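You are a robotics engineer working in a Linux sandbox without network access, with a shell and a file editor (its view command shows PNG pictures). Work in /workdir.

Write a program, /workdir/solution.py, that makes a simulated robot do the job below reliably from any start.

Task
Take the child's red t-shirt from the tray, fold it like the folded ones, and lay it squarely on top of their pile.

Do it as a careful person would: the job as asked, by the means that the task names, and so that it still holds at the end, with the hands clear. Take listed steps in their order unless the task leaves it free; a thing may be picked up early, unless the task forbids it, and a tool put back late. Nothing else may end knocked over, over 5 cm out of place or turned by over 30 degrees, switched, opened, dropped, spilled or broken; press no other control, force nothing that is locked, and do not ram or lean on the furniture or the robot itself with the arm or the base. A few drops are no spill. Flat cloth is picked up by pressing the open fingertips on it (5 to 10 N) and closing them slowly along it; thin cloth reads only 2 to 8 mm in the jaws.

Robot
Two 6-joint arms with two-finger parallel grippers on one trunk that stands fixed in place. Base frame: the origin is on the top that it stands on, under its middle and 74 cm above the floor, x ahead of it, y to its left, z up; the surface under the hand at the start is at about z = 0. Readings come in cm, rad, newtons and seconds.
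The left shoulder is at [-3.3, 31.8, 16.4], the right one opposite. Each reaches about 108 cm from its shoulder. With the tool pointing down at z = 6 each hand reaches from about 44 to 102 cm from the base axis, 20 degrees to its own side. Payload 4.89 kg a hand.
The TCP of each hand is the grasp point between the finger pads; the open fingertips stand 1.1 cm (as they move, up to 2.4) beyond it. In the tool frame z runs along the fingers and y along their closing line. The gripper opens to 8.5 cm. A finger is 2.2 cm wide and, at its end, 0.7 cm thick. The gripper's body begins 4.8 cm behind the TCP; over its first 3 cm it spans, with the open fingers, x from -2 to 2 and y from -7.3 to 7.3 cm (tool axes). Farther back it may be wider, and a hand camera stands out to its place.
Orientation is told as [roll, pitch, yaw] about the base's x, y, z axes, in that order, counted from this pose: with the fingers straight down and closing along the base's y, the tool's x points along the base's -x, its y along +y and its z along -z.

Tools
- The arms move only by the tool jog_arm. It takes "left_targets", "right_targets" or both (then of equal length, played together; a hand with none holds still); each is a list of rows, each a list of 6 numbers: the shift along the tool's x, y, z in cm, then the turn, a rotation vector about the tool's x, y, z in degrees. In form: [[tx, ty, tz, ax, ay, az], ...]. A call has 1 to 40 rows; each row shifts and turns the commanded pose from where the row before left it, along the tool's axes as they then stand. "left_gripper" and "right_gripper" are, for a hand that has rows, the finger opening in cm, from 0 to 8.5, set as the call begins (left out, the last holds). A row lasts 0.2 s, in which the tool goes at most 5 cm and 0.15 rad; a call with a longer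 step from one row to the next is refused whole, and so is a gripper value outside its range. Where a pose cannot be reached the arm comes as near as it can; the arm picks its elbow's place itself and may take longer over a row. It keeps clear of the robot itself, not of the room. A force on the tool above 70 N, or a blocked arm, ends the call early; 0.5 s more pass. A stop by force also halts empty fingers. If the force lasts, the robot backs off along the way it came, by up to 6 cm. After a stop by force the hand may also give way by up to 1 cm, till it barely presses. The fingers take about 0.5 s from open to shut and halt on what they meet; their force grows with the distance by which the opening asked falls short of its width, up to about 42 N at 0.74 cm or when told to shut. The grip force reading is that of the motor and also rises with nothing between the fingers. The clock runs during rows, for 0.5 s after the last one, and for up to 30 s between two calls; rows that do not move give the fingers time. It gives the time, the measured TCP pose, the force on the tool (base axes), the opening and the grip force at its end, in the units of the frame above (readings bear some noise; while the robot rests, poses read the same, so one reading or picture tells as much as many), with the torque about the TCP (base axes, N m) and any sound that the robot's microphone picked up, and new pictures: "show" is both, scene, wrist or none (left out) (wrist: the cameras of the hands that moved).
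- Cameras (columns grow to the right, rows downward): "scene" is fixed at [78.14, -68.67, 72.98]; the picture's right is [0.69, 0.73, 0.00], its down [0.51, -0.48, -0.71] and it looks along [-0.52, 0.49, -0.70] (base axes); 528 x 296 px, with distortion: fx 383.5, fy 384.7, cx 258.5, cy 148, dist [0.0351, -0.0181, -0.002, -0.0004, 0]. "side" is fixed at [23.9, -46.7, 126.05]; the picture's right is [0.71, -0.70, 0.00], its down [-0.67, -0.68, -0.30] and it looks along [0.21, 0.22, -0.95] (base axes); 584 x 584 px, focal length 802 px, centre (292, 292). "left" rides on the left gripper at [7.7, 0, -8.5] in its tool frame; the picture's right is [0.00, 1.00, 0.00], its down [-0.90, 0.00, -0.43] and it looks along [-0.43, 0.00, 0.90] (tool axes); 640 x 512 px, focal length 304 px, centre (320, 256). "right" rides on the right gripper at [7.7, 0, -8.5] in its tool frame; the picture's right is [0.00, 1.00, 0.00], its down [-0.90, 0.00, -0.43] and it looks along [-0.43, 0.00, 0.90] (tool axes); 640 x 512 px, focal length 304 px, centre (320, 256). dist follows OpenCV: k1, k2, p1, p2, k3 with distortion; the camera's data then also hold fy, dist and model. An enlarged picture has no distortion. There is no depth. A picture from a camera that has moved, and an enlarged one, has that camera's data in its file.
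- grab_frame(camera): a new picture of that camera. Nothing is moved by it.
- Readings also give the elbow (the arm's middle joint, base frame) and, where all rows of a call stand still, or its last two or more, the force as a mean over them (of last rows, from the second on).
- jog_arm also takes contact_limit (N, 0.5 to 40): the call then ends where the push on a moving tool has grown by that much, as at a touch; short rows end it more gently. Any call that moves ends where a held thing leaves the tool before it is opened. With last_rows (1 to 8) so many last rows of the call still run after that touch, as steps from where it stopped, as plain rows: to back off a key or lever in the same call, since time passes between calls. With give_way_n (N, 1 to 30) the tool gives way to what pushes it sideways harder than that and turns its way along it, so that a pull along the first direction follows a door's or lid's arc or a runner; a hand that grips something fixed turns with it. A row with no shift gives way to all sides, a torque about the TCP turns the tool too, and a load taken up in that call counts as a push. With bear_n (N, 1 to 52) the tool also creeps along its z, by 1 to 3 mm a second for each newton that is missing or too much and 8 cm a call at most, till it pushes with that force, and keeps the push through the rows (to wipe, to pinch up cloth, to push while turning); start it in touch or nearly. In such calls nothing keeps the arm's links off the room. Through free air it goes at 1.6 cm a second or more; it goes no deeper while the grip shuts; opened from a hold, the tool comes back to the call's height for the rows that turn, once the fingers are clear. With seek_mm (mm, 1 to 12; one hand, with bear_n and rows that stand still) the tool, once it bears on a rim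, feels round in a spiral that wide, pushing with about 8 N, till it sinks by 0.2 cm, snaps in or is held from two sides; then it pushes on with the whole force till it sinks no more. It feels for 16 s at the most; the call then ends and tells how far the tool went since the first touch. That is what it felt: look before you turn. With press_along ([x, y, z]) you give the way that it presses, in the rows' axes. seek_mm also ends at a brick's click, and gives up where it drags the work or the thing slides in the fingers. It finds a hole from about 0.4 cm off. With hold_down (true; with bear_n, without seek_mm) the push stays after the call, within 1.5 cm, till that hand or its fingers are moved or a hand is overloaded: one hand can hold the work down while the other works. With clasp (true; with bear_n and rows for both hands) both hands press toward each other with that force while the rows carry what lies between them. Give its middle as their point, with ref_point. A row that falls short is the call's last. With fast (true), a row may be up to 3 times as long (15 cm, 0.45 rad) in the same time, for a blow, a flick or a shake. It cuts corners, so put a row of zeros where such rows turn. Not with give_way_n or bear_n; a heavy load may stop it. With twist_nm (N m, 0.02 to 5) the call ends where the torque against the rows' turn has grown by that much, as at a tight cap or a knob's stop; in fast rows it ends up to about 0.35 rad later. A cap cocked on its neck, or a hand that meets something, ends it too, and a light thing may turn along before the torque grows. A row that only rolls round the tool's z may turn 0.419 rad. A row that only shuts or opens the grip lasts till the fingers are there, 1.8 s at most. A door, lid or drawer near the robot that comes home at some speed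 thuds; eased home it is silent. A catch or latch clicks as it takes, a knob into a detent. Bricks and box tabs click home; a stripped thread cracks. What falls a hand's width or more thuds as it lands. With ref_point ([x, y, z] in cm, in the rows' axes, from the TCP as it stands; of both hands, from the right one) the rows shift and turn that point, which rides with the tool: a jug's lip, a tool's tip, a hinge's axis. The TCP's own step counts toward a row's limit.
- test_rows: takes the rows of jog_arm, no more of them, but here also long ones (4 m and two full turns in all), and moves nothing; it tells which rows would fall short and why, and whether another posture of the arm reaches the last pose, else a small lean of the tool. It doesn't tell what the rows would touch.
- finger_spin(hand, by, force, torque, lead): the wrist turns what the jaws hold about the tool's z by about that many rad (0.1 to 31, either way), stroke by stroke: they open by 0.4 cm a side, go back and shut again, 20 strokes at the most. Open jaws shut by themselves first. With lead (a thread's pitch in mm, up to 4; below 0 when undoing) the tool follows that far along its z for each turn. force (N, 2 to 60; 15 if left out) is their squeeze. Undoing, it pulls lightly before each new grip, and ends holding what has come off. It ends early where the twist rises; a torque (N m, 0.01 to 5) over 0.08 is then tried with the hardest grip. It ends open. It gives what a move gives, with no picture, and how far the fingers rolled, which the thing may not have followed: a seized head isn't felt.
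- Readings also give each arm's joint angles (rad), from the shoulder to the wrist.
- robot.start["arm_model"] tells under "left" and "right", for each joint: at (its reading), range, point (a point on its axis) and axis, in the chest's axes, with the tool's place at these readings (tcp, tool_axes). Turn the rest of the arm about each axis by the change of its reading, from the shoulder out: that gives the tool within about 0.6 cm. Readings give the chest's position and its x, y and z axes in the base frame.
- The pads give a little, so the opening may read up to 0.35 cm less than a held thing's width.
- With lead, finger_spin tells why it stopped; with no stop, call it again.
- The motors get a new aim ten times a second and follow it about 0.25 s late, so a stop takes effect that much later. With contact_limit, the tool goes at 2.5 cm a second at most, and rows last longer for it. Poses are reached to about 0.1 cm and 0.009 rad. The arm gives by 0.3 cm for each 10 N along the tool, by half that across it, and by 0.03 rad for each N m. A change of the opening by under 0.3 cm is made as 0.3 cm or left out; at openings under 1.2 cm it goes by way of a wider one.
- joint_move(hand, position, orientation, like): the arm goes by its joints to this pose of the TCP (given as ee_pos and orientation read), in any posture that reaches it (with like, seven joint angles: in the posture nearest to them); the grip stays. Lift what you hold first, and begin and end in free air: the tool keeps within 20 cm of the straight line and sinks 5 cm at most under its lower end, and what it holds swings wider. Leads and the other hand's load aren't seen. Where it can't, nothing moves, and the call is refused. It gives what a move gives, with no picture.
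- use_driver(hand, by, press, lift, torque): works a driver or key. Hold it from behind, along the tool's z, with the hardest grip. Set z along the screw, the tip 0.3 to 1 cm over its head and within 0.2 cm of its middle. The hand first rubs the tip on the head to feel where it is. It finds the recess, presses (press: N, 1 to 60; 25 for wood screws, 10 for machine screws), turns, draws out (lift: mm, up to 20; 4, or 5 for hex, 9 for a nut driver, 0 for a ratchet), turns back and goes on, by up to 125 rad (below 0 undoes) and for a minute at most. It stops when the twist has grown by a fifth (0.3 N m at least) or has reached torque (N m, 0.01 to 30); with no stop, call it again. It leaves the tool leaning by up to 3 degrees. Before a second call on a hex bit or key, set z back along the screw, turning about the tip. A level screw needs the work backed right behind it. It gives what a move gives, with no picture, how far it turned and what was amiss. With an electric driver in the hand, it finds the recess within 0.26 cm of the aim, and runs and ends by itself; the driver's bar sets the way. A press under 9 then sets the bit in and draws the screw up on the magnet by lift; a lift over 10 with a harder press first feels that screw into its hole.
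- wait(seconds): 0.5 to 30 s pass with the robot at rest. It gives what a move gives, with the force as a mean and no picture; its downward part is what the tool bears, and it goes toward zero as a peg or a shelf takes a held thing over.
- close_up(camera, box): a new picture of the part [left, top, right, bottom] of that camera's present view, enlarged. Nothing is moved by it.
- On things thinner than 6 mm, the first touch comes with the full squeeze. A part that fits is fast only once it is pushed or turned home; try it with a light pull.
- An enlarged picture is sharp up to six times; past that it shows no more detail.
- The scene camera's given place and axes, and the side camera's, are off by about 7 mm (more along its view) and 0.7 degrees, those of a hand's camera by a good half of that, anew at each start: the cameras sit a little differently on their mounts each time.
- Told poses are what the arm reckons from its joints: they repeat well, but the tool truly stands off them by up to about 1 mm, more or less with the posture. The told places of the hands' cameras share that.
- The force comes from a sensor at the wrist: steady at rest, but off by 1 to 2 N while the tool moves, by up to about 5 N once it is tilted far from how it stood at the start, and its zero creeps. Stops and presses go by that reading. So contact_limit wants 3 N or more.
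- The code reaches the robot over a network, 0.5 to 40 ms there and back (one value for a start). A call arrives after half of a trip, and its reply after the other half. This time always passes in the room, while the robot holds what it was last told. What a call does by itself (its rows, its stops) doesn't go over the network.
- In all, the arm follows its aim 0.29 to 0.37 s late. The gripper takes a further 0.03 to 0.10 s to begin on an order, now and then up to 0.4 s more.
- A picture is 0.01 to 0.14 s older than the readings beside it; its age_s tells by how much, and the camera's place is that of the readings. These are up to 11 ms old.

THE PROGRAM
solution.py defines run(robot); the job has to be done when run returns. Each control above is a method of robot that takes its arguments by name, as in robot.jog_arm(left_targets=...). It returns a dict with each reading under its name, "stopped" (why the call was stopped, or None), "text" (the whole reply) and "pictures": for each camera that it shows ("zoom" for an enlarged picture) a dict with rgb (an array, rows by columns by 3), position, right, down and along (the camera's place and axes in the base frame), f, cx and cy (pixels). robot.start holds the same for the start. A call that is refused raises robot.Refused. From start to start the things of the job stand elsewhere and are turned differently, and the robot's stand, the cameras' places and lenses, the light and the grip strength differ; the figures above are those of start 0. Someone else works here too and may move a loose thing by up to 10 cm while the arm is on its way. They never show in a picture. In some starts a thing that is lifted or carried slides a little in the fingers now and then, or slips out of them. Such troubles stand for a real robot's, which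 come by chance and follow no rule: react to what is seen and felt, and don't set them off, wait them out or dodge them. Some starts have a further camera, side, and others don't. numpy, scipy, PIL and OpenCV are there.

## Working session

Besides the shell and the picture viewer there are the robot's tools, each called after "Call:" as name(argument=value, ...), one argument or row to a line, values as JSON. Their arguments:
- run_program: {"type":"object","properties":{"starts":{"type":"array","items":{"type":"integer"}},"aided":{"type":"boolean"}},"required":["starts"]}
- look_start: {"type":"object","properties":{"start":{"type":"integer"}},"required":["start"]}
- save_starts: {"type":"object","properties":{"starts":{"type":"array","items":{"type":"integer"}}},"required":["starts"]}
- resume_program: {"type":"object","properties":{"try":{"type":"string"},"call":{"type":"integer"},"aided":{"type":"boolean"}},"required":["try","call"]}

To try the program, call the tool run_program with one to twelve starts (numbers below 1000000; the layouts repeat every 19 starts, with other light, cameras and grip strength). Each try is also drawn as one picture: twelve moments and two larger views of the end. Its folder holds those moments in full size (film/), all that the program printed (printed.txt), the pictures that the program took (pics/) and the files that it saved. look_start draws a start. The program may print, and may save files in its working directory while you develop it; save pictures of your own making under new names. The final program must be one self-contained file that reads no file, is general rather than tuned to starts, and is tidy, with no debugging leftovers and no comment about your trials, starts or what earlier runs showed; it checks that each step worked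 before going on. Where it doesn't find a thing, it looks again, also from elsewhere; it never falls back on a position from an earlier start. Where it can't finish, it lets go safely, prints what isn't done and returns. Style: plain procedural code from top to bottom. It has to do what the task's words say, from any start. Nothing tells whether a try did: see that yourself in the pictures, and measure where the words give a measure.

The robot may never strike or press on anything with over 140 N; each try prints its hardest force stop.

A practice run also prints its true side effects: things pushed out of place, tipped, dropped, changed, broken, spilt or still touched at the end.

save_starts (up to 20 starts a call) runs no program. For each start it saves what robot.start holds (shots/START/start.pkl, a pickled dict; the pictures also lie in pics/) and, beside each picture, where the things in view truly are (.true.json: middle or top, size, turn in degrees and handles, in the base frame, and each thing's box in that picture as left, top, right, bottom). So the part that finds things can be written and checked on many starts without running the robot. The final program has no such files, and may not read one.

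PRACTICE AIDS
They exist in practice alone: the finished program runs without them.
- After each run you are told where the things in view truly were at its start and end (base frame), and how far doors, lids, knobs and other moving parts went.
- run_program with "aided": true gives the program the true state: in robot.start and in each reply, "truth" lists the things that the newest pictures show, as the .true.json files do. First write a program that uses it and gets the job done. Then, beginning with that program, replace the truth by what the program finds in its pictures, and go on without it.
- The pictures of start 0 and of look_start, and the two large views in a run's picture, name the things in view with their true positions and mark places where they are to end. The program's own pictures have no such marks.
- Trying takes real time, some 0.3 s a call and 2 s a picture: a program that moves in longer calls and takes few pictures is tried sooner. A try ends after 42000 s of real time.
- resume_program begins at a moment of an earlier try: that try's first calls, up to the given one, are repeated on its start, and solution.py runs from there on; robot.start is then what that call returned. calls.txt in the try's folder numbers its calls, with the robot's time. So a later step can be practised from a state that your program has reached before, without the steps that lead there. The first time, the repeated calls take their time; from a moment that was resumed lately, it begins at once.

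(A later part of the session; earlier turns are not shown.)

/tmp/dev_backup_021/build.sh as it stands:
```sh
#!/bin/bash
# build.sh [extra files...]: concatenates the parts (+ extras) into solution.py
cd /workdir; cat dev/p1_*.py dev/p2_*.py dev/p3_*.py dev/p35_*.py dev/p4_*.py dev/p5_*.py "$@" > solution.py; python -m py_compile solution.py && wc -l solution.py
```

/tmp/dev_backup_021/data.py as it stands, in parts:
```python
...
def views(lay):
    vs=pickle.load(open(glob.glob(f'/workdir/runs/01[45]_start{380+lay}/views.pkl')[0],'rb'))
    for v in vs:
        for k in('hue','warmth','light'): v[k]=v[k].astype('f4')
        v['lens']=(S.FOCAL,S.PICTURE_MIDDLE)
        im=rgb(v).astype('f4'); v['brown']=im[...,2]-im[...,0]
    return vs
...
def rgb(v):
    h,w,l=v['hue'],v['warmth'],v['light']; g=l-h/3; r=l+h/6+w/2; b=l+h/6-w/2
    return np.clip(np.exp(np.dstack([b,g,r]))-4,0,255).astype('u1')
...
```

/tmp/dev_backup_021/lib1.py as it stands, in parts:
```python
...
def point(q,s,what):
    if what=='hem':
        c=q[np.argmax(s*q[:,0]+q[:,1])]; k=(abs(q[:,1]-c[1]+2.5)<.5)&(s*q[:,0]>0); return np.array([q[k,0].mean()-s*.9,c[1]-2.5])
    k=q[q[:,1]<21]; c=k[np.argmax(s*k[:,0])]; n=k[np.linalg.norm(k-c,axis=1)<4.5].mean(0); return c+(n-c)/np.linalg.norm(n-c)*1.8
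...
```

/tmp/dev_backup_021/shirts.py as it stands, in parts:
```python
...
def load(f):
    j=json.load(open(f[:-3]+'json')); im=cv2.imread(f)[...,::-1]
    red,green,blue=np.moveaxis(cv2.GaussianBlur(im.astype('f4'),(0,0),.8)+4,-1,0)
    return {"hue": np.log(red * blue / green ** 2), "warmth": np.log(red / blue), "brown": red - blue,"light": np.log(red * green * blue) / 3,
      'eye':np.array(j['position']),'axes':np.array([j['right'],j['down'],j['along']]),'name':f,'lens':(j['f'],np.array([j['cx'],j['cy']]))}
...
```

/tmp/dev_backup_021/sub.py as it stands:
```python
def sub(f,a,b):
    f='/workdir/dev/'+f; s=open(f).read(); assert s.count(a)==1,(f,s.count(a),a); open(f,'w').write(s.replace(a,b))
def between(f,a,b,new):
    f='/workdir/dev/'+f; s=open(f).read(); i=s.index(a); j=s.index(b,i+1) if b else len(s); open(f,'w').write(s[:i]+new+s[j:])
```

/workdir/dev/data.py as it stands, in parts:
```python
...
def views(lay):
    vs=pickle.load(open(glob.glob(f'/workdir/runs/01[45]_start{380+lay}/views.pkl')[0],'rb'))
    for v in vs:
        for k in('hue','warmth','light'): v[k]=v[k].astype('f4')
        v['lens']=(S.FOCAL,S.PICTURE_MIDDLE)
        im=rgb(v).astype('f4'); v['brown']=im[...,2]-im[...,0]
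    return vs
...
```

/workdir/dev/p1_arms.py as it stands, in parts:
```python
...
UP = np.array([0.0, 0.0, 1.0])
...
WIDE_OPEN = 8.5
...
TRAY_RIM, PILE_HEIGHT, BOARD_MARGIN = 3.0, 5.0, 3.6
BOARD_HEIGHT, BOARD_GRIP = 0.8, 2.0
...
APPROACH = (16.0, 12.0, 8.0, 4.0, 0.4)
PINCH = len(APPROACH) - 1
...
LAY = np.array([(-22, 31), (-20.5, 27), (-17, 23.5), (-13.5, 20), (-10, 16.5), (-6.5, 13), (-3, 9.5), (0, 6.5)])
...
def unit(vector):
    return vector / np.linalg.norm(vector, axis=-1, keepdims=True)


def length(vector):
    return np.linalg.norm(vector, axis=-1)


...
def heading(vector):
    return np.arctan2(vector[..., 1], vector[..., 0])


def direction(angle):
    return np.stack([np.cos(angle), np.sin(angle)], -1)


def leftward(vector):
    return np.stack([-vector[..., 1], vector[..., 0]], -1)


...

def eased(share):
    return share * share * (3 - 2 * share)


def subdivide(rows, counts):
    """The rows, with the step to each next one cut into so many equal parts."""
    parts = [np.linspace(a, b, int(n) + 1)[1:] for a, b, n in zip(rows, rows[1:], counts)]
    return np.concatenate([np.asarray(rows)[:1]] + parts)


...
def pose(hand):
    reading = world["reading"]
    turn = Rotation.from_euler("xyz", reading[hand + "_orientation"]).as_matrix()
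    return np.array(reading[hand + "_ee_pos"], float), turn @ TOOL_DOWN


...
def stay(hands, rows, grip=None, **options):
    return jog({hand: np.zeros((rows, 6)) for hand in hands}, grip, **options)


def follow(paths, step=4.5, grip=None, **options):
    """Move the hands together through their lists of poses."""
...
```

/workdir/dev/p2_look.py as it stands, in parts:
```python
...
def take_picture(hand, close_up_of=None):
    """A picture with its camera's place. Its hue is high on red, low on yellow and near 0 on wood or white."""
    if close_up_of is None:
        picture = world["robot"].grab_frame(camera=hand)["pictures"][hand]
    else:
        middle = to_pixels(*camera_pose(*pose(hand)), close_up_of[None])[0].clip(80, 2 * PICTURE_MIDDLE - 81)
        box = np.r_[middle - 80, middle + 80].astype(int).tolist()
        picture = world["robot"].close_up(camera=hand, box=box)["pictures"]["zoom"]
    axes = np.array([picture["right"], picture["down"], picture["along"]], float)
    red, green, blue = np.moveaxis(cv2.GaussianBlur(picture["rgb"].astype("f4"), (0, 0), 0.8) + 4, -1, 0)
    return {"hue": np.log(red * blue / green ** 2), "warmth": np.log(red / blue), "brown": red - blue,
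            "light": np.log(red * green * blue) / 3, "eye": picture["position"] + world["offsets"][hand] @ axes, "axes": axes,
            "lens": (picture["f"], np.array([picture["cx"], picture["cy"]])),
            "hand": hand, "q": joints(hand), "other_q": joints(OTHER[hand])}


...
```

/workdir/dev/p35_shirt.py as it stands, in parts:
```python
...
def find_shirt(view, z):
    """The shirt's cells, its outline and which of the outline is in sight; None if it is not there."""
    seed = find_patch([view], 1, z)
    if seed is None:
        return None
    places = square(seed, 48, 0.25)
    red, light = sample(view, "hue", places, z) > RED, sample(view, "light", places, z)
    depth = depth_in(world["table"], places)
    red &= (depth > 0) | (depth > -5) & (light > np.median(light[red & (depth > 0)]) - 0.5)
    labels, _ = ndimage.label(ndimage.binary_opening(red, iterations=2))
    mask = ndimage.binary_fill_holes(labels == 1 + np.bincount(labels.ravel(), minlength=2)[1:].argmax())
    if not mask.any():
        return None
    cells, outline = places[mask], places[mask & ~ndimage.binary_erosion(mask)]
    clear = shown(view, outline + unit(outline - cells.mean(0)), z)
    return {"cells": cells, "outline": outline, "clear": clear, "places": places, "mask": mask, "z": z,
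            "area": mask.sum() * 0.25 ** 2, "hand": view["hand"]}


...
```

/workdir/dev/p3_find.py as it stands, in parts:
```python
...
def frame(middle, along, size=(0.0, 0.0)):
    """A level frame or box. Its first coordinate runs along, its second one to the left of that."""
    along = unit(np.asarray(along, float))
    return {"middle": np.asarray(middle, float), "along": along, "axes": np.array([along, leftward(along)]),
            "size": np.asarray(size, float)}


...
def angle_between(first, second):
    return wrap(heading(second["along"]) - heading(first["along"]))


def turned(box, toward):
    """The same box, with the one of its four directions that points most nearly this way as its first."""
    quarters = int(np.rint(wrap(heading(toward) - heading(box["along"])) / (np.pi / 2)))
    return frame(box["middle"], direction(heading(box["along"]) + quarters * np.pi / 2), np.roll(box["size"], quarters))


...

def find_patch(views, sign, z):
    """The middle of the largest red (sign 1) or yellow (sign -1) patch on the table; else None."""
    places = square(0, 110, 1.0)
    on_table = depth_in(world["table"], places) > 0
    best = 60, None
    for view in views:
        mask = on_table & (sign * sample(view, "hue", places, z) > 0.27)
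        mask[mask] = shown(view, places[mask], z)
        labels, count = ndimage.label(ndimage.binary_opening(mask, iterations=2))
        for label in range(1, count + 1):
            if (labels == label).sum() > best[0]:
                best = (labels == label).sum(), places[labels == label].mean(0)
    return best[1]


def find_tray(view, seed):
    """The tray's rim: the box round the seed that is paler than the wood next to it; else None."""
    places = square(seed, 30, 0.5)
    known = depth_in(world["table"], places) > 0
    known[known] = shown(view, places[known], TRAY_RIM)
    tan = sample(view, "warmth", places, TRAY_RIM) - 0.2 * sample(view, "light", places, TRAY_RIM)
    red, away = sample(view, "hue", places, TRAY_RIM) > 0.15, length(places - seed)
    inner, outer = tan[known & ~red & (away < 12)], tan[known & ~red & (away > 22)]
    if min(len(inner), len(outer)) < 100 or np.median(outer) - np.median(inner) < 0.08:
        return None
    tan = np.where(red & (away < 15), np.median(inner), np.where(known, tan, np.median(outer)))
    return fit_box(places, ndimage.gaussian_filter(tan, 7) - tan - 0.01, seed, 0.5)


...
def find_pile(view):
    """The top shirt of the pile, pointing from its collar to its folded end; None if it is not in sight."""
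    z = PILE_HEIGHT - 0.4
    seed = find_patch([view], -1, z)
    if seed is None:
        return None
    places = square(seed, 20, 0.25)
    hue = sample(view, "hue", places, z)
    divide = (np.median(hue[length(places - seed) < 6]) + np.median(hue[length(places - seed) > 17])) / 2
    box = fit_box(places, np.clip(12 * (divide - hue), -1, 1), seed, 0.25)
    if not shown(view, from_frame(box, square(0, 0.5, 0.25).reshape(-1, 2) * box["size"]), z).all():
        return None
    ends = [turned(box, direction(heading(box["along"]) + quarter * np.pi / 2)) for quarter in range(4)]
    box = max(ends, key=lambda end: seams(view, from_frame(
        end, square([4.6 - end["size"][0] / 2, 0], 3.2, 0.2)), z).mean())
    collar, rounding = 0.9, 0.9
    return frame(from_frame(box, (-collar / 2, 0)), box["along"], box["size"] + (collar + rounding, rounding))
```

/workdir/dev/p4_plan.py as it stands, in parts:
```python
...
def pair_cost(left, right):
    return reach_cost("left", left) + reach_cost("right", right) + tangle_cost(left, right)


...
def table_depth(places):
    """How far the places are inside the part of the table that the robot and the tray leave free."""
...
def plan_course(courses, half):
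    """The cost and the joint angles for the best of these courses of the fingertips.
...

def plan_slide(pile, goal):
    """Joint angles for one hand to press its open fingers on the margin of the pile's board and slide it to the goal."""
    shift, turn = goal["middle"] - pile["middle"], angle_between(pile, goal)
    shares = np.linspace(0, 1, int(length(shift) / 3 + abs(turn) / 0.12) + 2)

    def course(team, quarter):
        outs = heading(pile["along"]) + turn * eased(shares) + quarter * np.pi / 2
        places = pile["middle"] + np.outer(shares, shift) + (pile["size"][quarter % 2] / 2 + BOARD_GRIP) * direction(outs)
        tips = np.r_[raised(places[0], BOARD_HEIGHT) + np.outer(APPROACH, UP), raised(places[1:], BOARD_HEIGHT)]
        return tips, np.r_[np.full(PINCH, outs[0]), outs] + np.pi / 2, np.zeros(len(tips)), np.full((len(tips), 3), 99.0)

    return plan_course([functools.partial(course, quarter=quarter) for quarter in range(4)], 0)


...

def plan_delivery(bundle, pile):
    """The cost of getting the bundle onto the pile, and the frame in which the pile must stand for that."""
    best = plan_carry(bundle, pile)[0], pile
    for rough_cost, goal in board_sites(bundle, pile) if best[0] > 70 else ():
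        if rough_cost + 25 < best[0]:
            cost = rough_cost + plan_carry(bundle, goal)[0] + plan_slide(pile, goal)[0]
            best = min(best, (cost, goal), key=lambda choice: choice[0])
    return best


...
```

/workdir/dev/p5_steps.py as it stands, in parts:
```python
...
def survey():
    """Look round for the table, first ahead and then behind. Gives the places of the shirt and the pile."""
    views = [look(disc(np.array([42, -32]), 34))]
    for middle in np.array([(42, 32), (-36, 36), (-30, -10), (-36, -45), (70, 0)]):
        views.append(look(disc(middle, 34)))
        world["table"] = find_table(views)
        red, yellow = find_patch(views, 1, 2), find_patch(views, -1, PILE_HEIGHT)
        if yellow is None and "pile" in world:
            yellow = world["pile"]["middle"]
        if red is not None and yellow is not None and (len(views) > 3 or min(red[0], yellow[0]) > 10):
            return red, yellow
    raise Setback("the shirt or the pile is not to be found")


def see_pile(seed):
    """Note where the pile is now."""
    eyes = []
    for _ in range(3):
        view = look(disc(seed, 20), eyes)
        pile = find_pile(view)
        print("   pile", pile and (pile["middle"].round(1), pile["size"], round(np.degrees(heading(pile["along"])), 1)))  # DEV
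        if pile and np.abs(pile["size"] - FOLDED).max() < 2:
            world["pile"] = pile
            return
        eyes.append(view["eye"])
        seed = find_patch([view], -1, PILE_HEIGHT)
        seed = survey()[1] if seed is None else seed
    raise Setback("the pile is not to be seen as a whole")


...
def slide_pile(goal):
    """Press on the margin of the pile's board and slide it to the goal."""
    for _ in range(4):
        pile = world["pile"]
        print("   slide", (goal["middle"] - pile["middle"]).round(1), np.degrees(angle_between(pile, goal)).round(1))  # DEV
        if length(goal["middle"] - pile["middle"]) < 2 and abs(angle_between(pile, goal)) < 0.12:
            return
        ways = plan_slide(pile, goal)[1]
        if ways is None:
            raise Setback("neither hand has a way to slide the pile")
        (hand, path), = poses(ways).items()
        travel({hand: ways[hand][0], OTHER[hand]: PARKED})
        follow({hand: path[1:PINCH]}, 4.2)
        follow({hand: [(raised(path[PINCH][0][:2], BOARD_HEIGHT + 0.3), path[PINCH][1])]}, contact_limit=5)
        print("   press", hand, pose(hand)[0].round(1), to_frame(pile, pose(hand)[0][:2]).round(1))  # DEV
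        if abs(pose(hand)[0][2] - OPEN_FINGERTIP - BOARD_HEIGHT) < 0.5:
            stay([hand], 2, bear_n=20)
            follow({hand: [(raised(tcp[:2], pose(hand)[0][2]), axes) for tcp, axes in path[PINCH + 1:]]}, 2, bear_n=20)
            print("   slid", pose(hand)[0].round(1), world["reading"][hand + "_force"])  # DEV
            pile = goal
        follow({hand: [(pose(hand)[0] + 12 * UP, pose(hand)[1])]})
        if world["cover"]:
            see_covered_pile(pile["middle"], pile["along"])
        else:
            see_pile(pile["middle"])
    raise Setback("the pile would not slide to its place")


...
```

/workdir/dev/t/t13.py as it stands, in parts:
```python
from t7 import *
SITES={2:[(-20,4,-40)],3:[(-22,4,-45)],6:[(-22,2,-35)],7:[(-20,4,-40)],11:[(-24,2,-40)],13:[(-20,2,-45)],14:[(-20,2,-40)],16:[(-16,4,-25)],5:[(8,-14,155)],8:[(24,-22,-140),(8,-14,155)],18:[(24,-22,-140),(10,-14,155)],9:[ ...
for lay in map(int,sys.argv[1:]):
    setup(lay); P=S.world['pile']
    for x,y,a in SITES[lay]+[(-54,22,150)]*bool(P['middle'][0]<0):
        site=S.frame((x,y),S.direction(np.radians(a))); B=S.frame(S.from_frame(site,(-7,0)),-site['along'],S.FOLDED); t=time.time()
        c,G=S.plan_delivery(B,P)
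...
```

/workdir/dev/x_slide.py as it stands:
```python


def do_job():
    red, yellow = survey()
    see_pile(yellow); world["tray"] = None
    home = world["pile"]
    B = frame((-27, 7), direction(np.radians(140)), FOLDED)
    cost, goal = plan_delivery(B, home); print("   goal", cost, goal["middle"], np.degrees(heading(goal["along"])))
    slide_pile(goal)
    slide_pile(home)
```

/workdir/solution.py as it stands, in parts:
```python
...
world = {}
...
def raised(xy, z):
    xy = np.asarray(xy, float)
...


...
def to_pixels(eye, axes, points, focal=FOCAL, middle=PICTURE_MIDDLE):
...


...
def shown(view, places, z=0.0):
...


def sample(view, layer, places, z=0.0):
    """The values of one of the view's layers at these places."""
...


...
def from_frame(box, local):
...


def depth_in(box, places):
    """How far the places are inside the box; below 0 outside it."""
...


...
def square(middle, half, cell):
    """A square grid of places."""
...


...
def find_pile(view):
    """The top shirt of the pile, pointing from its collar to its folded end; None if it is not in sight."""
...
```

View /tmp/m.png

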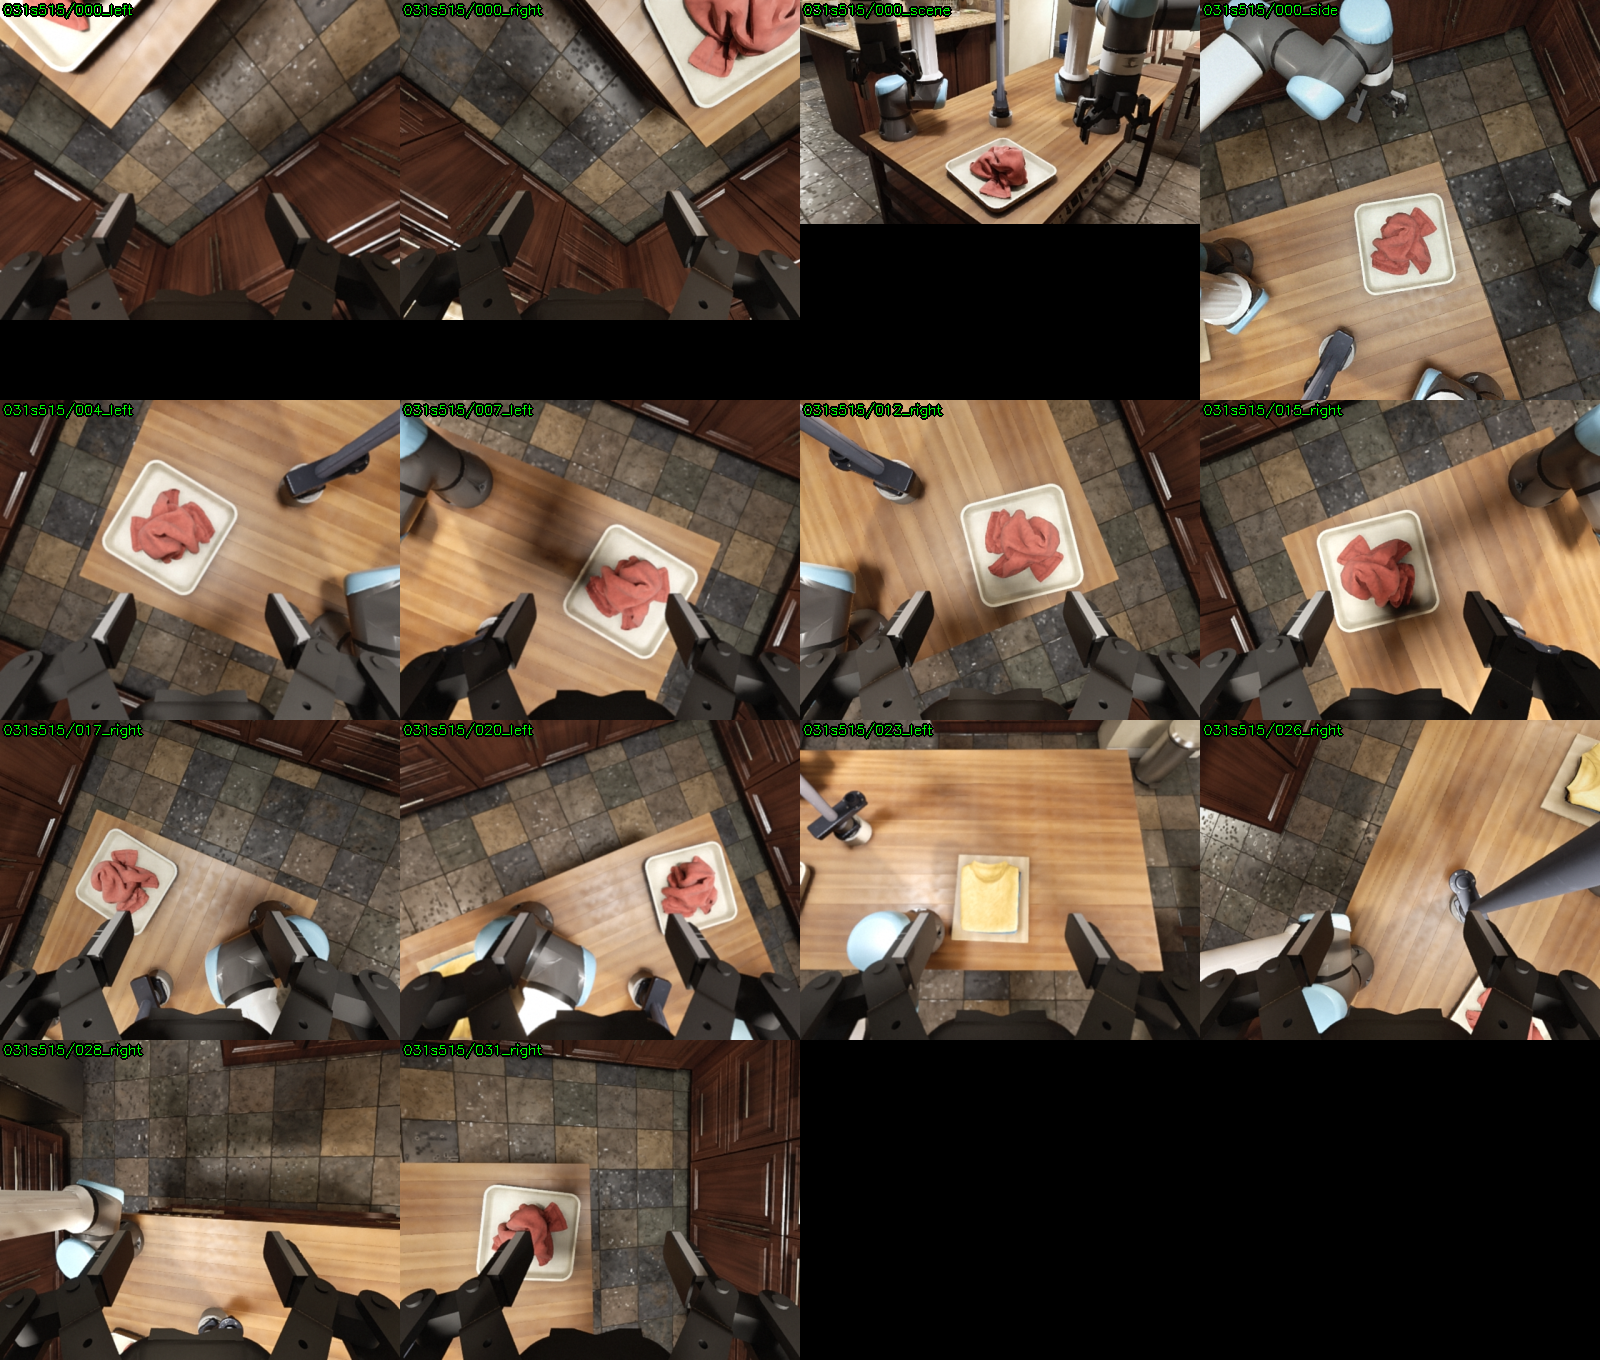

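```bash
cd /workdir/dev; cat shirts.py | head -30; cat > /tmp/t.py <<'E'
import sys; sys.path.insert(0,'/workdir/dev')
from data import *; from shirts import load
from solution import *
W=pickle.load(open('/workdir/dev/worlds.pkl','rb'))
def stat(v,P):
    pl=from_frame(P,square(0,6,.5).reshape(-1,2)); ring=from_frame(P,square(0,24,1).reshape(-1,2)); ring=ring[(depth_in(P,ring)<-6)&(depth_in(world['table'],ring)>2)]
    px=to_pixels(v['eye'],v['axes'],raised(ring,0)); ring=ring[(px[:,1]<296)&(px>0).all(1)&(px[:,0]<640)]
    return np.percentile(sample(v,'hue',pl,5),[10,50,90]).round(2), np.percentile(sample(v,'hue',ring),[2,50,98]).round(2), np.exp(sample(v,'light',pl,5).mean()).round()
for r,k,lay in ((515,'023_left',2),(516,'023_left',3),(516,'028_left',3),(524,'024_left',11),(524,'029_left',11)):
    st=pickle.load(open(f'/workdir/runs/031_start{r}/state.pkl','rb')); world['table']=W[lay]['table']
    print(r,k,*stat(load(f'/workdir/runs/031_start{r}/pics/{k}.png'),W[lay]['pile']),st['table']['size'],st['table']['middle'].round())
for lay in range(19):
    world['table']=W[lay]['table']; print(lay,*stat([v for v in views(lay) if find_pile(v)][-1],W[lay]['pile']))
E
python /tmp/t.py
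```

```text
"""Old top views of the shirt as views of the real program (no joint data)."""
import sys,glob,json; sys.path[:0]=['/workdir','/workdir/dev']
import numpy as np,cv2,solution as S
def load(f):
    j=json.load(open(f[:-3]+'json')); im=cv2.imread(f)[...,::-1]
    red,green,blue=np.moveaxis(cv2.GaussianBlur(im.astype('f4'),(0,0),.8)+4,-1,0)
    return {"hue": np.log(red * blue / green ** 2), "warmth": np.log(red / blue), "brown": red - blue,"light": np.log(red * green * blue) / 3,
      'eye':np.array(j['position']),'axes':np.array([j['right'],j['down'],j['along']]),'name':f,'lens':(j['f'],np.array([j['cx'],j['cy']]))}
def series(run): return sorted(glob.glob(f'/workdir/runs/{run}/pics/*_left.png'))[1:]
515 023_left [-0.32 -0.24 -0.21] [-0.15 -0.07  0.01] 212.0 [ 81. 146.] [-16.  22.]
516 023_left [-0.41 -0.38 -0.35] [-0.1  -0.03  0.01] 172.0 [ 80. 146.] [-16.  23.]
516 028_left [-0.41 -0.38 -0.35] [-0.11 -0.03  0.03] 184.0 [ 80. 146.] [-16.  23.]
524 024_left [-0.41 -0.37 -0.33] [-0.14 -0.06  0.01] 188.0 [ 80. 146.] [-23.  23.]
524 029_left [-0.42 -0.38 -0.34] [-0.13 -0.05  0.03] 181.0 [ 80. 146.] [-23.  23.]
0 [-0.51 -0.48 -0.45] [-0.16 -0.06  0.04] 118.0
1 [-0.45 -0.43 -0.41] [-0.1  -0.03  0.02] 160.0
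2 [-0.48 -0.46 -0.43] [-0.17 -0.09 -0.01] 164.0
3 [-0.44 -0.35 -0.28] [-0.19 -0.11  0.01] 170.0
4 [-0.46 -0.43 -0.41] [-0.11 -0.04  0.02] 159.0
5 [-0.46 -0.44 -0.42] [-0.12 -0.01  0.1 ] 134.0
6 [-0.42 -0.36 -0.29] [-0.2  -0.1  -0.01] 161.0
7 [-0.43 -0.4  -0.37] [-0.17 -0.09 -0.01] 173.0
8 [-0.48 -0.45 -0.42] [-0.17 -0.06  0.09] 151.0
9 [-0.46 -0.44 -0.41] [-0.17 -0.06  0.03] 175.0
10 [-0.5  -0.47 -0.44] [-0.14 -0.04  0.04] 126.0
11 [-0.41 -0.38 -0.35] [-0.13 -0.02  0.05] 188.0
12 [-0.5  -0.48 -0.45] [-0.14 -0.05  0.04] 121.0
13 [-0.44 -0.39 -0.32] [-0.17 -0.08 -0.  ] 178.0
14 [-0.39 -0.27 -0.23] [-0.13 -0.06  0.04] 187.0
15 [-0.48 -0.45 -0.37] [-0.17 -0.09 -0.02] 167.0
16 [-0.39 -0.29 -0.25] [-0.18 -0.1   0.  ] 193.0
17 [-0.46 -0.43 -0.42] [-0.12 -0.04  0.03] 159.0
18 [-0.49 -0.47 -0.44] [-0.12 -0.03  0.03] 135.0
```

```bash
cd /workdir/dev; cat > /tmp/t.py <<'E'
import sys; sys.path.insert(0,'/workdir/dev')
from data import *; from shirts import load
from solution import *
W=pickle.load(open('/workdir/dev/worlds.pkl','rb'))
def allviews():
    for r,lay in ((515,2),(516,3),(524,11)):
        st=pickle.load(open(f'/workdir/runs/031_start{r}/state.pkl','rb'))
        fs=[f for f in sorted(glob.glob(f'/workdir/runs/031_start{r}/pics/*.png')) if '/000' not in f]
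        yield r,lay,[dict(load(f),**v) for f,v in zip(fs,st['views'])][4:8]
    for lay in range(19): yield lay,lay,views(lay)
def feats(v):
    h,w,l=v['hue'],v['warmth'],v['light']; g=np.exp(l-h/3); r=np.exp(l+h/6+w/2); b=np.exp(l+h/6-w/2)
    return dict(hue=-h,opp=(g-(r+b)/2)/50,ang=(g-(r+b)/2)/(abs(r-b)+25),tilt=(g-.62*r-.38*b)/(r+g+b)*3,hl=-h*np.exp(l)/160)
places=square(0,110,1.)
for name,lay,vs in allviews():
    world['table']=W[lay]['table']; P=W[lay]['pile']; Y={}; N={}
    for v in vs:
        ok=depth_in(world['table'],places)>1; ok[ok]=shown(v,places[ok],5)
        ok=ndimage.binary_erosion(ok,iterations=4)
        if ok.sum()<50: continue
        for k,f in feats(v).items():
            s=ndimage.uniform_filter(sample(dict(v,f=f),'f',places,5),9); m=np.median(s[ok])
            i=ok&(depth_in(P,places)>4); o=ok&(depth_in(P,places)<-9)
            if i.sum()>80: Y.setdefault(k,[]).append((s[i].max(),s[i].max()-m))
            if o.any(): N.setdefault(k,[]).append((s[o].max(),s[o].max()-m))
    print(name,*['%s %.2f/%.2f %.2f/%.2f |'%(k,np.min(Y[k],0)[0],np.max(N[k],0)[0],np.min(Y[k],0)[1],np.max(N[k],0)[1]) for k in Y if k!='tilt'])
E
python /tmp/t.py
```

```text
515 hue 0.30/0.17 0.21/0.09 | opp 0.45/0.09 0.46/0.10 | ang 0.19/0.06 0.20/0.08 | hl 0.36/0.15 0.28/0.08 |
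516 hue 0.39/0.15 0.33/0.09 | opp 0.46/0.08 0.52/0.13 | ang 0.15/0.08 0.18/0.10 | hl 0.42/0.12 0.37/0.08 |
524 hue 0.38/0.14 0.31/0.08 | opp 0.52/0.09 0.55/0.12 | ang 0.17/0.08 0.18/0.09 | hl 0.45/0.13 0.39/0.08 |
0 hue 0.48/0.15 0.41/0.08 | opp 0.38/0.08 0.41/0.13 | ang 0.15/0.07 0.17/0.10 | hl 0.37/0.09 0.33/0.05 |
1 hue 0.43/0.12 0.38/0.08 | opp 0.52/0.08 0.55/0.11 | ang 0.19/0.10 0.21/0.12 | hl 0.43/0.10 0.40/0.07 |
2 hue 0.46/0.18 0.36/0.09 | opp 0.56/0.12 0.53/0.16 | ang 0.20/0.14 0.18/0.12 | hl 0.46/0.12 0.39/0.08 |
3 hue 0.41/0.17 0.27/0.08 | opp 0.45/0.10 0.46/0.12 | ang 0.16/0.10 0.15/0.10 | hl 0.41/0.17 0.32/0.08 |
4 hue 0.43/0.16 0.37/0.07 | opp 0.43/0.13 0.48/0.14 | ang 0.14/0.08 0.15/0.09 | hl 0.43/0.13 0.37/0.07 |
5 hue 0.44/0.12 0.36/0.09 | opp 0.44/0.07 0.44/0.13 | ang 0.18/0.08 0.18/0.12 | hl 0.37/0.07 0.31/0.06 |
6 hue 0.40/0.20 0.28/0.09 | opp 0.48/0.14 0.42/0.12 | ang 0.20/0.13 0.17/0.11 | hl 0.38/0.18 0.29/0.10 |
7 hue 0.41/0.20 0.30/0.10 | opp 0.48/0.13 0.47/0.10 | ang 0.17/0.16 0.16/0.13 | hl 0.42/0.16 0.34/0.08 |
8 hue 0.46/0.18 0.35/0.09 | opp 0.48/0.13 0.51/0.14 | ang 0.16/0.11 0.16/0.11 | hl 0.45/0.13 0.38/0.08 |
9 hue 0.45/0.15 0.40/0.10 | opp 0.64/0.18 0.72/0.21 | ang 0.22/0.16 0.26/0.17 | hl 0.52/0.16 0.48/0.12 |
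10 hue 0.47/0.13 0.41/0.07 | opp 0.34/0.09 0.42/0.13 | ang 0.12/0.10 0.16/0.12 | hl 0.38/0.08 0.35/0.05 |
11 hue 0.40/0.13 0.34/0.10 | opp 0.41/0.15 0.46/0.17 | ang 0.14/0.17 0.17/0.17 | hl 0.38/0.16 0.33/0.12 |
12 hue 0.42/0.15 0.41/0.08 | opp 0.25/0.04 0.40/0.16 | ang 0.08/0.03 0.14/0.07 | hl 0.36/0.07 0.33/0.05 |
13 hue 0.42/0.15 0.31/0.09 | opp 0.52/0.13 0.52/0.16 | ang 0.19/0.10 0.18/0.11 | hl 0.44/0.15 0.34/0.09 |
14 hue 0.34/0.14 0.27/0.08 | opp 0.41/0.09 0.44/0.13 | ang 0.16/0.06 0.17/0.08 | hl 0.35/0.14 0.31/0.09 |
15 hue 0.46/0.16 0.36/0.09 | opp 0.57/0.09 0.56/0.10 | ang 0.22/0.06 0.20/0.07 | hl 0.45/0.12 0.38/0.08 |
16 hue 0.35/0.20 0.22/0.09 | opp 0.46/0.14 0.41/0.13 | ang 0.18/0.13 0.15/0.11 | hl 0.38/0.17 0.26/0.09 |
17 hue 0.44/0.11 0.39/0.08 | opp 0.52/0.04 0.55/0.11 | ang 0.18/0.05 0.20/0.07 | hl 0.44/0.08 0.40/0.07 |
18 hue 0.47/0.11 0.37/0.07 | opp 0.48/0.08 0.42/0.12 | ang 0.19/0.10 0.15/0.09 | hl 0.40/0.08 0.33/0.05 |
```

```bash
cd /workdir/dev; cat > /tmp/e1.py <<'E'
from sub import *
between('p4_plan.py','def plan_slide','def plan_delivery','''def swung(pile, shifts, turns, share, local):
    """Where a place on the pile is after this share of a slide, which is a steady turn about a fixed point."""
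    reach = share * np.sinc(share * turns / (2 * np.pi)) / np.sinc(turns / (2 * np.pi))
    middles = pile["middle"] @ (1, 1j) + shifts @ (1, 1j) * reach * np.exp(0.5j * turns * (share - 1))
    places = middles + complex(*local) * np.exp(1j * (heading(pile["along"]) + turns * share))
    return np.stack([places.real, places.imag], -1)


def slip_risk(side, shifts, turns, across):
    """How many times the table's friction the fingers need to slide the board, if they press on the margin ahead.

    The board bears on its corners, with its weight and with the press.
    """
    corners = np.array([(1, 1), (1, -1), (-1, 1), (-1, -1)]) * (side["size"] / 2 + BOARD_GRIP)
    loads = 0.06 + np.array([1 + across / corners[0, 1], 1 - across / corners[0, 1], 0, 0]) / 2
    moves = np.array([swung(side, shifts, turns, 0.01, corner) - from_frame(side, corner) for corner in corners])
    drags = np.einsum("i,i...->i...", loads, unit(moves @ side["axes"].T + 1e-9))
    force, torque = drags.sum(0), np.einsum("ij,i...j->...", leftward(corners - (corners[0, 0], across)), drags)
    return np.hypot(np.abs(force[..., 0]) + 2 * np.abs(torque) / WIDE_OPEN, force[..., 1])


def board_presses(pile):
    """The places where the fingers may press on the board: the pile's box, turned to a side, and how far across that."""
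    sides = [turned(pile, toward) for toward in np.r_[pile["axes"], -pile["axes"]]]
    return [(side, share * (side["size"][1] / 2 - 4)) for side in sides for share in (-1, 0, 1)]


def plan_slide(pile, goal):
    """The cost and the joint angles for one hand to press its open fingers on the pile's board and slide it to the goal."""
    shift, turn = goal["middle"] - pile["middle"], angle_between(pile, goal)
    shares, best = np.linspace(0, 1, int(length(shift) / 3 + abs(turn) / 0.12) + 2), (np.inf, None)
    for side, across in sorted(board_presses(pile), key=lambda press: slip_risk(press[0], shift, turn, press[1])):
        risk = 60 * max(slip_risk(side, shift, turn, across) - 1.25, 0)
        if risk < best[0]:
            places = swung(side, shift, turn, shares, (side["size"][0] / 2 + BOARD_GRIP, across))
            tips = np.r_[raised(places[0], BOARD_HEIGHT) + np.outer(APPROACH, UP), raised(places[1:], BOARD_HEIGHT)]
            closings = heading(side["axes"][1]) + turn * np.r_[np.zeros(PINCH), shares]
            cost, ways = plan_course([lambda team: (tips, closings, np.zeros(len(tips)), np.full((len(tips), 3), 99.0))], 0)
            print("      press option", round(np.degrees(angle_between(pile, side))), round(across), round(risk / 60 + 1.25, 2), round(cost))  # DEV
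            best = min(best, (cost + risk, ways), key=lambda choice: choice[0])
    return best


def board_sites(bundle, pile):
    """Frames to which the pile can be slid on its board so that both hands reach it, with their costs, the best first."""
    turns = np.radians(np.arange(-130, 131, 10))
    shifts = square(0, 48, 2.0).reshape(-1, 2).repeat(len(turns), 0)
    turns = np.resize(turns, len(shifts))
    cost = 0.2 * length(shifts) + 6 * np.abs(turns)
    corners = raised(from_frame(bundle, [[(9, 7.5)], [(9, -7.5)]]), 0.5)
    side = 7.5 if pair_cost(*corners) < pair_cost(*corners[::-1]) else -7.5
    for along, z in LAY[[1, 4, -1]]:
        cost += pair_cost(*(raised(swung(pile, shifts, turns, 1, (along + 9, left)), z) for left in (side, -side)))
    rim = square(0, 0.5, 0.125).reshape(-1, 2)
    for local in rim[np.abs(rim).max(1) > 0.49] * (pile["size"] + 2 * BOARD_MARGIN):
        shifts, turns, cost = shifts[cost < 90], turns[cost < 90], cost[cost < 90]
        swept = swung(pile, shifts, turns, np.linspace(0, 1, 9)[:, None], local)
        room = np.minimum(table_depth(swept), -depth_in(bundle, swept) - 3)
        cost[(room < np.minimum(room[0], 0) - 0.5).any(0)] = np.inf
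    sites = []
    while len(sites) < 4 and cost.size and cost.min() < 90:
        best = cost.argmin()
        along = direction(heading(pile["along"]) + turns[best])
        sites.append((cost[best], frame(pile["middle"] + shifts[best], along, pile["size"])))
        cost[length(shifts - shifts[best]) + 20 * np.abs(turns - turns[best]) < 7] = np.inf
    return sites


''')
between('p1_arms.py','def eased','def subdivide','')
# yellow layer
sub('p2_look.py','''    return {"hue": np.log(red * blue / green ** 2), "warmth": np.log(red / blue), "brown": red - blue,
            "light": np.log(red * green * blue) / 3, "eye": picture["position"] + world["offsets"][hand] @ axes, "axes": axes,
''','''    hue, light = np.log(red * blue / green ** 2), np.log(red * green * blue) / 3
    return {"red": hue, "yellow": -hue * np.exp(light) / 160, "warmth": np.log(red / blue), "brown": red - blue,
            "light": light, "eye": picture["position"] + world["offsets"][hand] @ axes, "axes": axes,
''')
sub('p2_look.py','Its hue is high on red, low on yellow and near 0 on wood or white.','Its layers for red and for yellow are near 0 on wood or white.')
sub('p3_find.py','def find_patch(views, sign, z):\n    """The middle of the largest red (sign 1) or yellow (sign -1) patch','def find_patch(views, colour, z):\n    """The middle of the largest red or yellow patch')
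sub('p3_find.py','(sign * sample(view, "hue", places, z) > 0.27)','(sample(view, colour, places, z) > 0.25)')
sub('p3_find.py','sample(view, "hue", places, TRAY_RIM)','sample(view, "red", places, TRAY_RIM)')
sub('p3_find.py','find_patch([view], -1, z)','find_patch([view], "yellow", z)')
sub('p3_find.py','hue = sample(view, "hue", places, z)','hue = sample(view, "red", places, z)')
sub('p35_shirt.py','find_patch([view], 1, z)','find_patch([view], "red", z)')
sub('p35_shirt.py','"hue"','"red"')
sub('p5_steps.py','find_patch(views, 1, 2), find_patch(views, -1, PILE_HEIGHT)','find_patch(views, "red", 2), find_patch(views, "yellow", PILE_HEIGHT)')
sub('p5_steps.py','find_patch([view], -1, PILE_HEIGHT)','find_patch([view], "yellow", PILE_HEIGHT)')
sub('data.py',"        im=rgb(v)","        v['red']=v['hue']; v['yellow']=-v['hue']*np.exp(v['light'])/160\n        im=rgb(v)")
sub('shirts.py','return {"hue"','h=np.log(red * blue / green ** 2)\n    return {"red":h,"yellow":-h*np.cbrt(red*green*blue)/160,"hue"')
sub('p5_steps.py','''            stay([hand], 2, bear_n=20)
''','''            stay([hand], 2, bear_n=25)
''')
sub('p5_steps.py','2, bear_n=20)\n            print','2, bear_n=25)\n            print')
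sub('p5_steps.py','''        follow({hand: [(pose(hand)[0] + 12 * UP, pose(hand)[1])]})
''','''        clear = {hand: [(pose(hand)[0] + 12 * UP, pose(hand)[1])]}
        with contextlib.suppress(Setback):
            follow(clear)
        follow(clear)
''')
E
PYTHONPATH=. python /tmp/e1.py; ./build.sh dev/x_log.py dev/x_slide.py; cd t; sed -i 's/\[(-54,22,150)\]\*bool(P\[.middle.\]\[0\]<0)/[]/' t13.py; export OMP_NUM_THREADS=1; (python t13.py 2 3 6 7 > /tmp/a.txt 2>&1 &  python t13.py 11 13 14 16 > /tmp/b.txt 2>&1; wait); cat /tmp/a.txt /tmp/b.txt | sed 's/      press option//' | tr '\n' ';' | sed 's/\(c[0-9inf]* | [0-9]*\);/\1\n/g'
```

```text
1478 solution.py
Traceback (most recent call last):;  File "/workdir/dev/t/t13.py", line 7, in <module>;    c,G=S.plan_delivery(B,P);        ~~~~~~~~~~~~~~~^^^^^;  File "/workdir/solution.py", line 1044, in plan_delivery;    cost = rough_cost + plan_carry(bundle, goal)[0] + plan_slide(pile, goal)[0];                                                      ~~~~~~~~~~^^^^^^^^^^^^;  File "/workdir/solution.py", line 1009, in plan_slide;    print("", round(np.degrees(angle_between(pile, side))), round(across), round(risk / 60 + 1.25, 2), round(cost))  # DEV;                                                                                                                         ~~~~~^^^^^^;OverflowError: cannot convert float infinity to integer;Traceback (most recent call last):;  File "/workdir/dev/t/t13.py", line 7, in <module>;    c,G=S.plan_delivery(B,P);        ~~~~~~~~~~~~~~~^^^^^;  File "/workdir/solution.py", line 1044, in plan_delivery;    cost = rough_cost + plan_carry(bundle, goal)[0] + plan_slide(pile, goal)[0];                                                      ~~~~~~~~~~^^^^^^^^^^^^;  File "/workdir/solution.py", line 1009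, in plan_slide;    print("", round(np.degrees(angle_between(pile, side))), round(across), round(risk / 60 + 1.25, 2), round(cost))  # DEV;                                                                                                                         ~~~~~^^^^^^;OverflowError: cannot convert float infinity to integer;
```

```bash
cd /workdir/dev; sed -i 's/round(risk \/ 60 + 1.25, 2), round(cost))/round(risk \/ 60 + 1.25, 2), np.round(cost))/' p4_plan.py; ./build.sh dev/x_log.py dev/x_slide.py; cd t; export OMP_NUM_THREADS=1; (python t13.py 2 3 6 7 > /tmp/a.txt 2>&1 &  python t13.py 11 13 14 16 > /tmp/b.txt 2>&1; wait); cat /tmp/a.txt /tmp/b.txt | sed 's/      press option//' | tr '\n' ';' | sed 's/\(c[0-9inf]* | [0-9]*\);/\1\n/g'
```

```text
1478 solution.py
 0 5 1.25 inf; 0 -5 1.34 inf; 90 -7 1.35 inf; 0 0 1.38 inf; -90 7 1.52 inf; 90 7 1.76 inf; 90 0 1.76 inf; -90 0 1.85 inf; -90 -7 2.14 inf; -180 -5 2.39 1.0; 90 -7 1.25 inf; 0 5 1.25 inf; 0 0 1.31 inf; 0 -5 1.32 inf; 90 0 1.57 inf; 90 7 1.61 inf; -90 7 1.63 inf; -90 0 1.98 inf; -180 -5 2.09 1.0; 0 5 1.25 inf; 0 -5 1.31 inf; 90 -7 1.32 inf; 0 0 1.34 inf; -90 7 1.45 inf; 90 0 1.73 inf; 90 7 1.78 inf; -90 0 1.79 inf; -90 -7 2.11 inf; -180 -5 2.46 1.0; 0 -5 1.3 inf; 0 5 1.31 inf; 0 0 1.4 inf; -90 7 1.47 inf; 90 -7 1.54 inf; -90 0 1.82 inf; 90 0 1.99 inf; 90 7 2.0 inf; -90 -7 2.11 inf; -180 5 2.64 1.0;2 | [-17  49] | 46 | -40 | [-53  21] 136 c106 | 10
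 90 -7 1.25 inf; 0 5 1.25 inf; 0 -5 1.25 inf; 0 0 1.26 inf; -90 7 1.4 inf; 90 0 1.59 inf; 90 7 1.71 inf; -90 0 1.75 inf; -90 -7 2.08 inf; -180 -5 2.31 1.0; 90 -7 1.25 inf; 0 5 1.25 inf; 0 -5 1.25 inf; 0 0 1.25 inf; -90 7 1.31 inf; 90 0 1.6 inf; -90 0 1.67 inf; 90 7 1.76 inf; -90 -7 2.03 inf; -180 5 2.37 inf; -180 -5 2.42 1.0; 0 5 1.25 inf; 0 -5 1.25 inf; 0 0 1.3 inf; -90 7 1.34 inf; 90 -7 1.35 inf; -90 0 1.7 inf; 90 0 1.78 inf; 90 7 1.9 inf; -90 -7 2.05 inf; -180 5 2.5 inf; -180 -5 2.71 1.0; 0 -5 1.25 inf; 0 5 1.25 inf; 0 0 1.27 inf; -90 7 1.32 inf; 90 -7 1.33 inf; -90 0 1.69 inf; 90 0 1.76 inf; 90 7 1.92 inf; -90 -7 2.03 inf; -180 5 2.45 inf; -180 -5 2.74 1.0;3 | [-13  50] | 54 | -45 | [-49  28] 134 c117 | 10
 0 5 1.3 inf; 90 -7 1.39 inf; 0 -5 1.49 inf; 0 0 1.49 inf; 90 7 1.6 inf; 90 0 1.7 inf; -180 -5 1.86 2.0; 0 5 1.35 inf; 0 -5 1.4 inf; 0 0 1.48 inf; -90 7 1.53 inf; 90 -7 1.56 inf; -90 0 1.81 inf; 90 7 1.84 inf; 90 0 1.95 inf; -90 -7 2.09 1.0; 0 -5 1.52 inf; 0 5 1.57 inf; 0 0 1.67 inf; -90 7 1.88 inf; 90 -7 1.91 inf; 90 7 2.06 inf; -90 0 2.19 inf; -90 -7 2.25 1.0; 0 5 1.27 inf; 90 -7 1.36 inf; 0 -5 1.44 inf; 0 0 1.44 inf; 90 7 1.62 inf; 90 0 1.68 inf; -90 7 1.88 inf; -180 -5 1.95 2.0;6 | [-21  46] | 26 | -35 | [-51  24] 137 c86 | 10
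 0 5 1.25 inf; 0 -5 1.3 inf; 90 -7 1.32 inf; 0 0 1.33 inf; -90 7 1.46 inf; 90 0 1.73 inf; 90 7 1.76 inf; -90 0 1.79 inf; -90 -7 2.1 inf; -180 -5 2.42 1.0; 90 -7 1.25 inf; 0 5 1.25 inf; 0 0 1.28 inf; 0 -5 1.28 inf; -90 7 1.51 inf; 90 0 1.57 inf; 90 7 1.65 inf; -90 0 1.85 inf; -90 -7 2.13 inf; -180 -5 2.19 1.0; 0 5 1.25 inf; 0 -5 1.27 inf; 0 0 1.31 inf; 90 -7 1.32 inf; -90 7 1.38 inf; -90 0 1.72 inf; 90 0 1.73 inf; 90 7 1.82 inf; -90 -7 2.06 inf; -180 5 2.48 1.0; 0 -5 1.3 inf; 0 5 1.32 inf; 0 0 1.4 inf; -90 7 1.48 inf; 90 -7 1.57 inf; -90 0 1.82 inf; 90 7 2.01 inf; 90 0 2.01 inf; -90 -7 2.1 inf; -180 5 2.63 1.0;7 | [-16  48] | 47 | -40 | [-54  22] 137 c112 | 11
 0 5 1.33 inf; 90 -7 1.41 inf; 0 -5 1.54 inf; 0 0 1.55 inf; 90 7 1.6 inf; 90 0 1.74 inf; -180 -5 1.8 inf; -180 0 2.03 1.0; 0 5 1.25 inf; 90 -7 1.3 inf; 0 0 1.44 inf; 0 -5 1.47 inf; 90 7 1.55 inf; 90 0 1.61 inf; -180 -5 1.82 inf; -90 7 2.02 inf; -180 0 2.06 1.0; 0 5 1.26 inf; 90 -7 1.37 inf; 0 -5 1.42 inf; 0 0 1.44 inf; 90 7 1.68 inf; -90 7 1.74 inf; 90 0 1.74 inf; -90 0 2.07 inf; -180 -5 2.12 inf; -90 -7 2.25 1.0; 0 5 1.43 inf; 90 -7 1.54 inf; 0 -5 1.59 inf; 0 0 1.65 inf; 90 7 1.67 inf; -180 -5 1.79 inf; 90 0 1.89 inf; -180 0 2.0 1.0;11 | [-22  50] | 29 | -40 | [-50  26] 140 c99 | 10
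 0 5 1.25 inf; 90 -7 1.28 inf; 0 -5 1.3 inf; 0 0 1.32 inf; -90 7 1.46 inf; 90 0 1.66 inf; 90 7 1.73 24.0; -90 0 1.78 inf; -90 -7 2.08 inf; 90 -7 1.25 inf; 0 5 1.25 inf; 0 -5 1.27 inf; 0 0 1.27 inf; -90 7 1.45 inf; 90 0 1.54 inf; 90 7 1.65 26.0; -90 0 1.78 inf; -90 -7 2.08 inf; 0 5 1.25 inf; 0 -5 1.26 inf; 0 0 1.3 inf; 90 -7 1.31 inf; -90 7 1.36 inf; -90 0 1.69 inf; 90 0 1.71 inf; 90 7 1.83 29.0; -90 -7 2.03 inf; 0 5 1.25 inf; 90 -7 1.28 inf; 0 -5 1.3 inf; 0 0 1.32 inf; -90 7 1.48 inf; 90 0 1.66 inf; 90 7 1.71 23.0; -90 0 1.8 inf; -90 -7 2.09 inf;13 | [-15  47] | 54 | -45 | [-51  23] 134 c101 | 10
 0 5 1.25 inf; 90 -7 1.25 inf; 0 -5 1.29 inf; 0 0 1.3 inf; -90 7 1.45 inf; 90 0 1.61 inf; 90 7 1.7 20.0; -90 0 1.78 inf; 0 5 1.25 inf; 90 -7 1.25 inf; 0 -5 1.28 inf; 0 0 1.3 inf; -90 7 1.42 inf; 90 0 1.63 inf; 90 7 1.72 20.0; -90 0 1.75 inf; 0 0 1.25 inf; 0 -5 1.26 inf; 0 5 1.29 inf; 90 -7 1.3 inf; 90 0 1.47 inf; -90 7 1.47 inf; 90 7 1.6 20.0; -90 0 1.81 inf; 0 5 1.28 inf; 0 -5 1.31 inf; 0 0 1.38 inf; -90 7 1.43 inf; 90 -7 1.46 inf; -90 0 1.75 inf; 90 0 1.87 inf; 90 7 1.88 19.0; -90 -7 2.06 inf;14 | [-19  48] | 61 | -40 | [-53  22] 131 c89 | 10
 0 5 1.31 inf; 90 -7 1.4 inf; 0 -5 1.52 inf; 0 0 1.52 inf; 90 7 1.6 inf; 90 0 1.73 inf; 180 -5 1.82 2.0; 0 5 1.25 inf; 90 -7 1.28 inf; 0 0 1.4 inf; 0 -5 1.44 inf; 90 7 1.54 inf; 90 0 1.59 inf; 180 -5 1.84 2.0; 0 5 1.26 inf; 90 -7 1.36 inf; 0 -5 1.4 inf; 0 0 1.42 inf; 90 7 1.68 inf; -90 7 1.72 inf; 90 0 1.74 inf; -90 0 2.05 inf; 180 -5 2.13 2.0; 0 5 1.27 inf; 90 -7 1.38 inf; 0 -5 1.43 inf; 0 0 1.45 inf; 90 7 1.67 inf; 90 0 1.75 inf; -90 7 1.8 inf; 180 -5 2.06 2.0;16 | [-21  50] | 42 | -25 | [-45  28] 132 c86 | 10
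```

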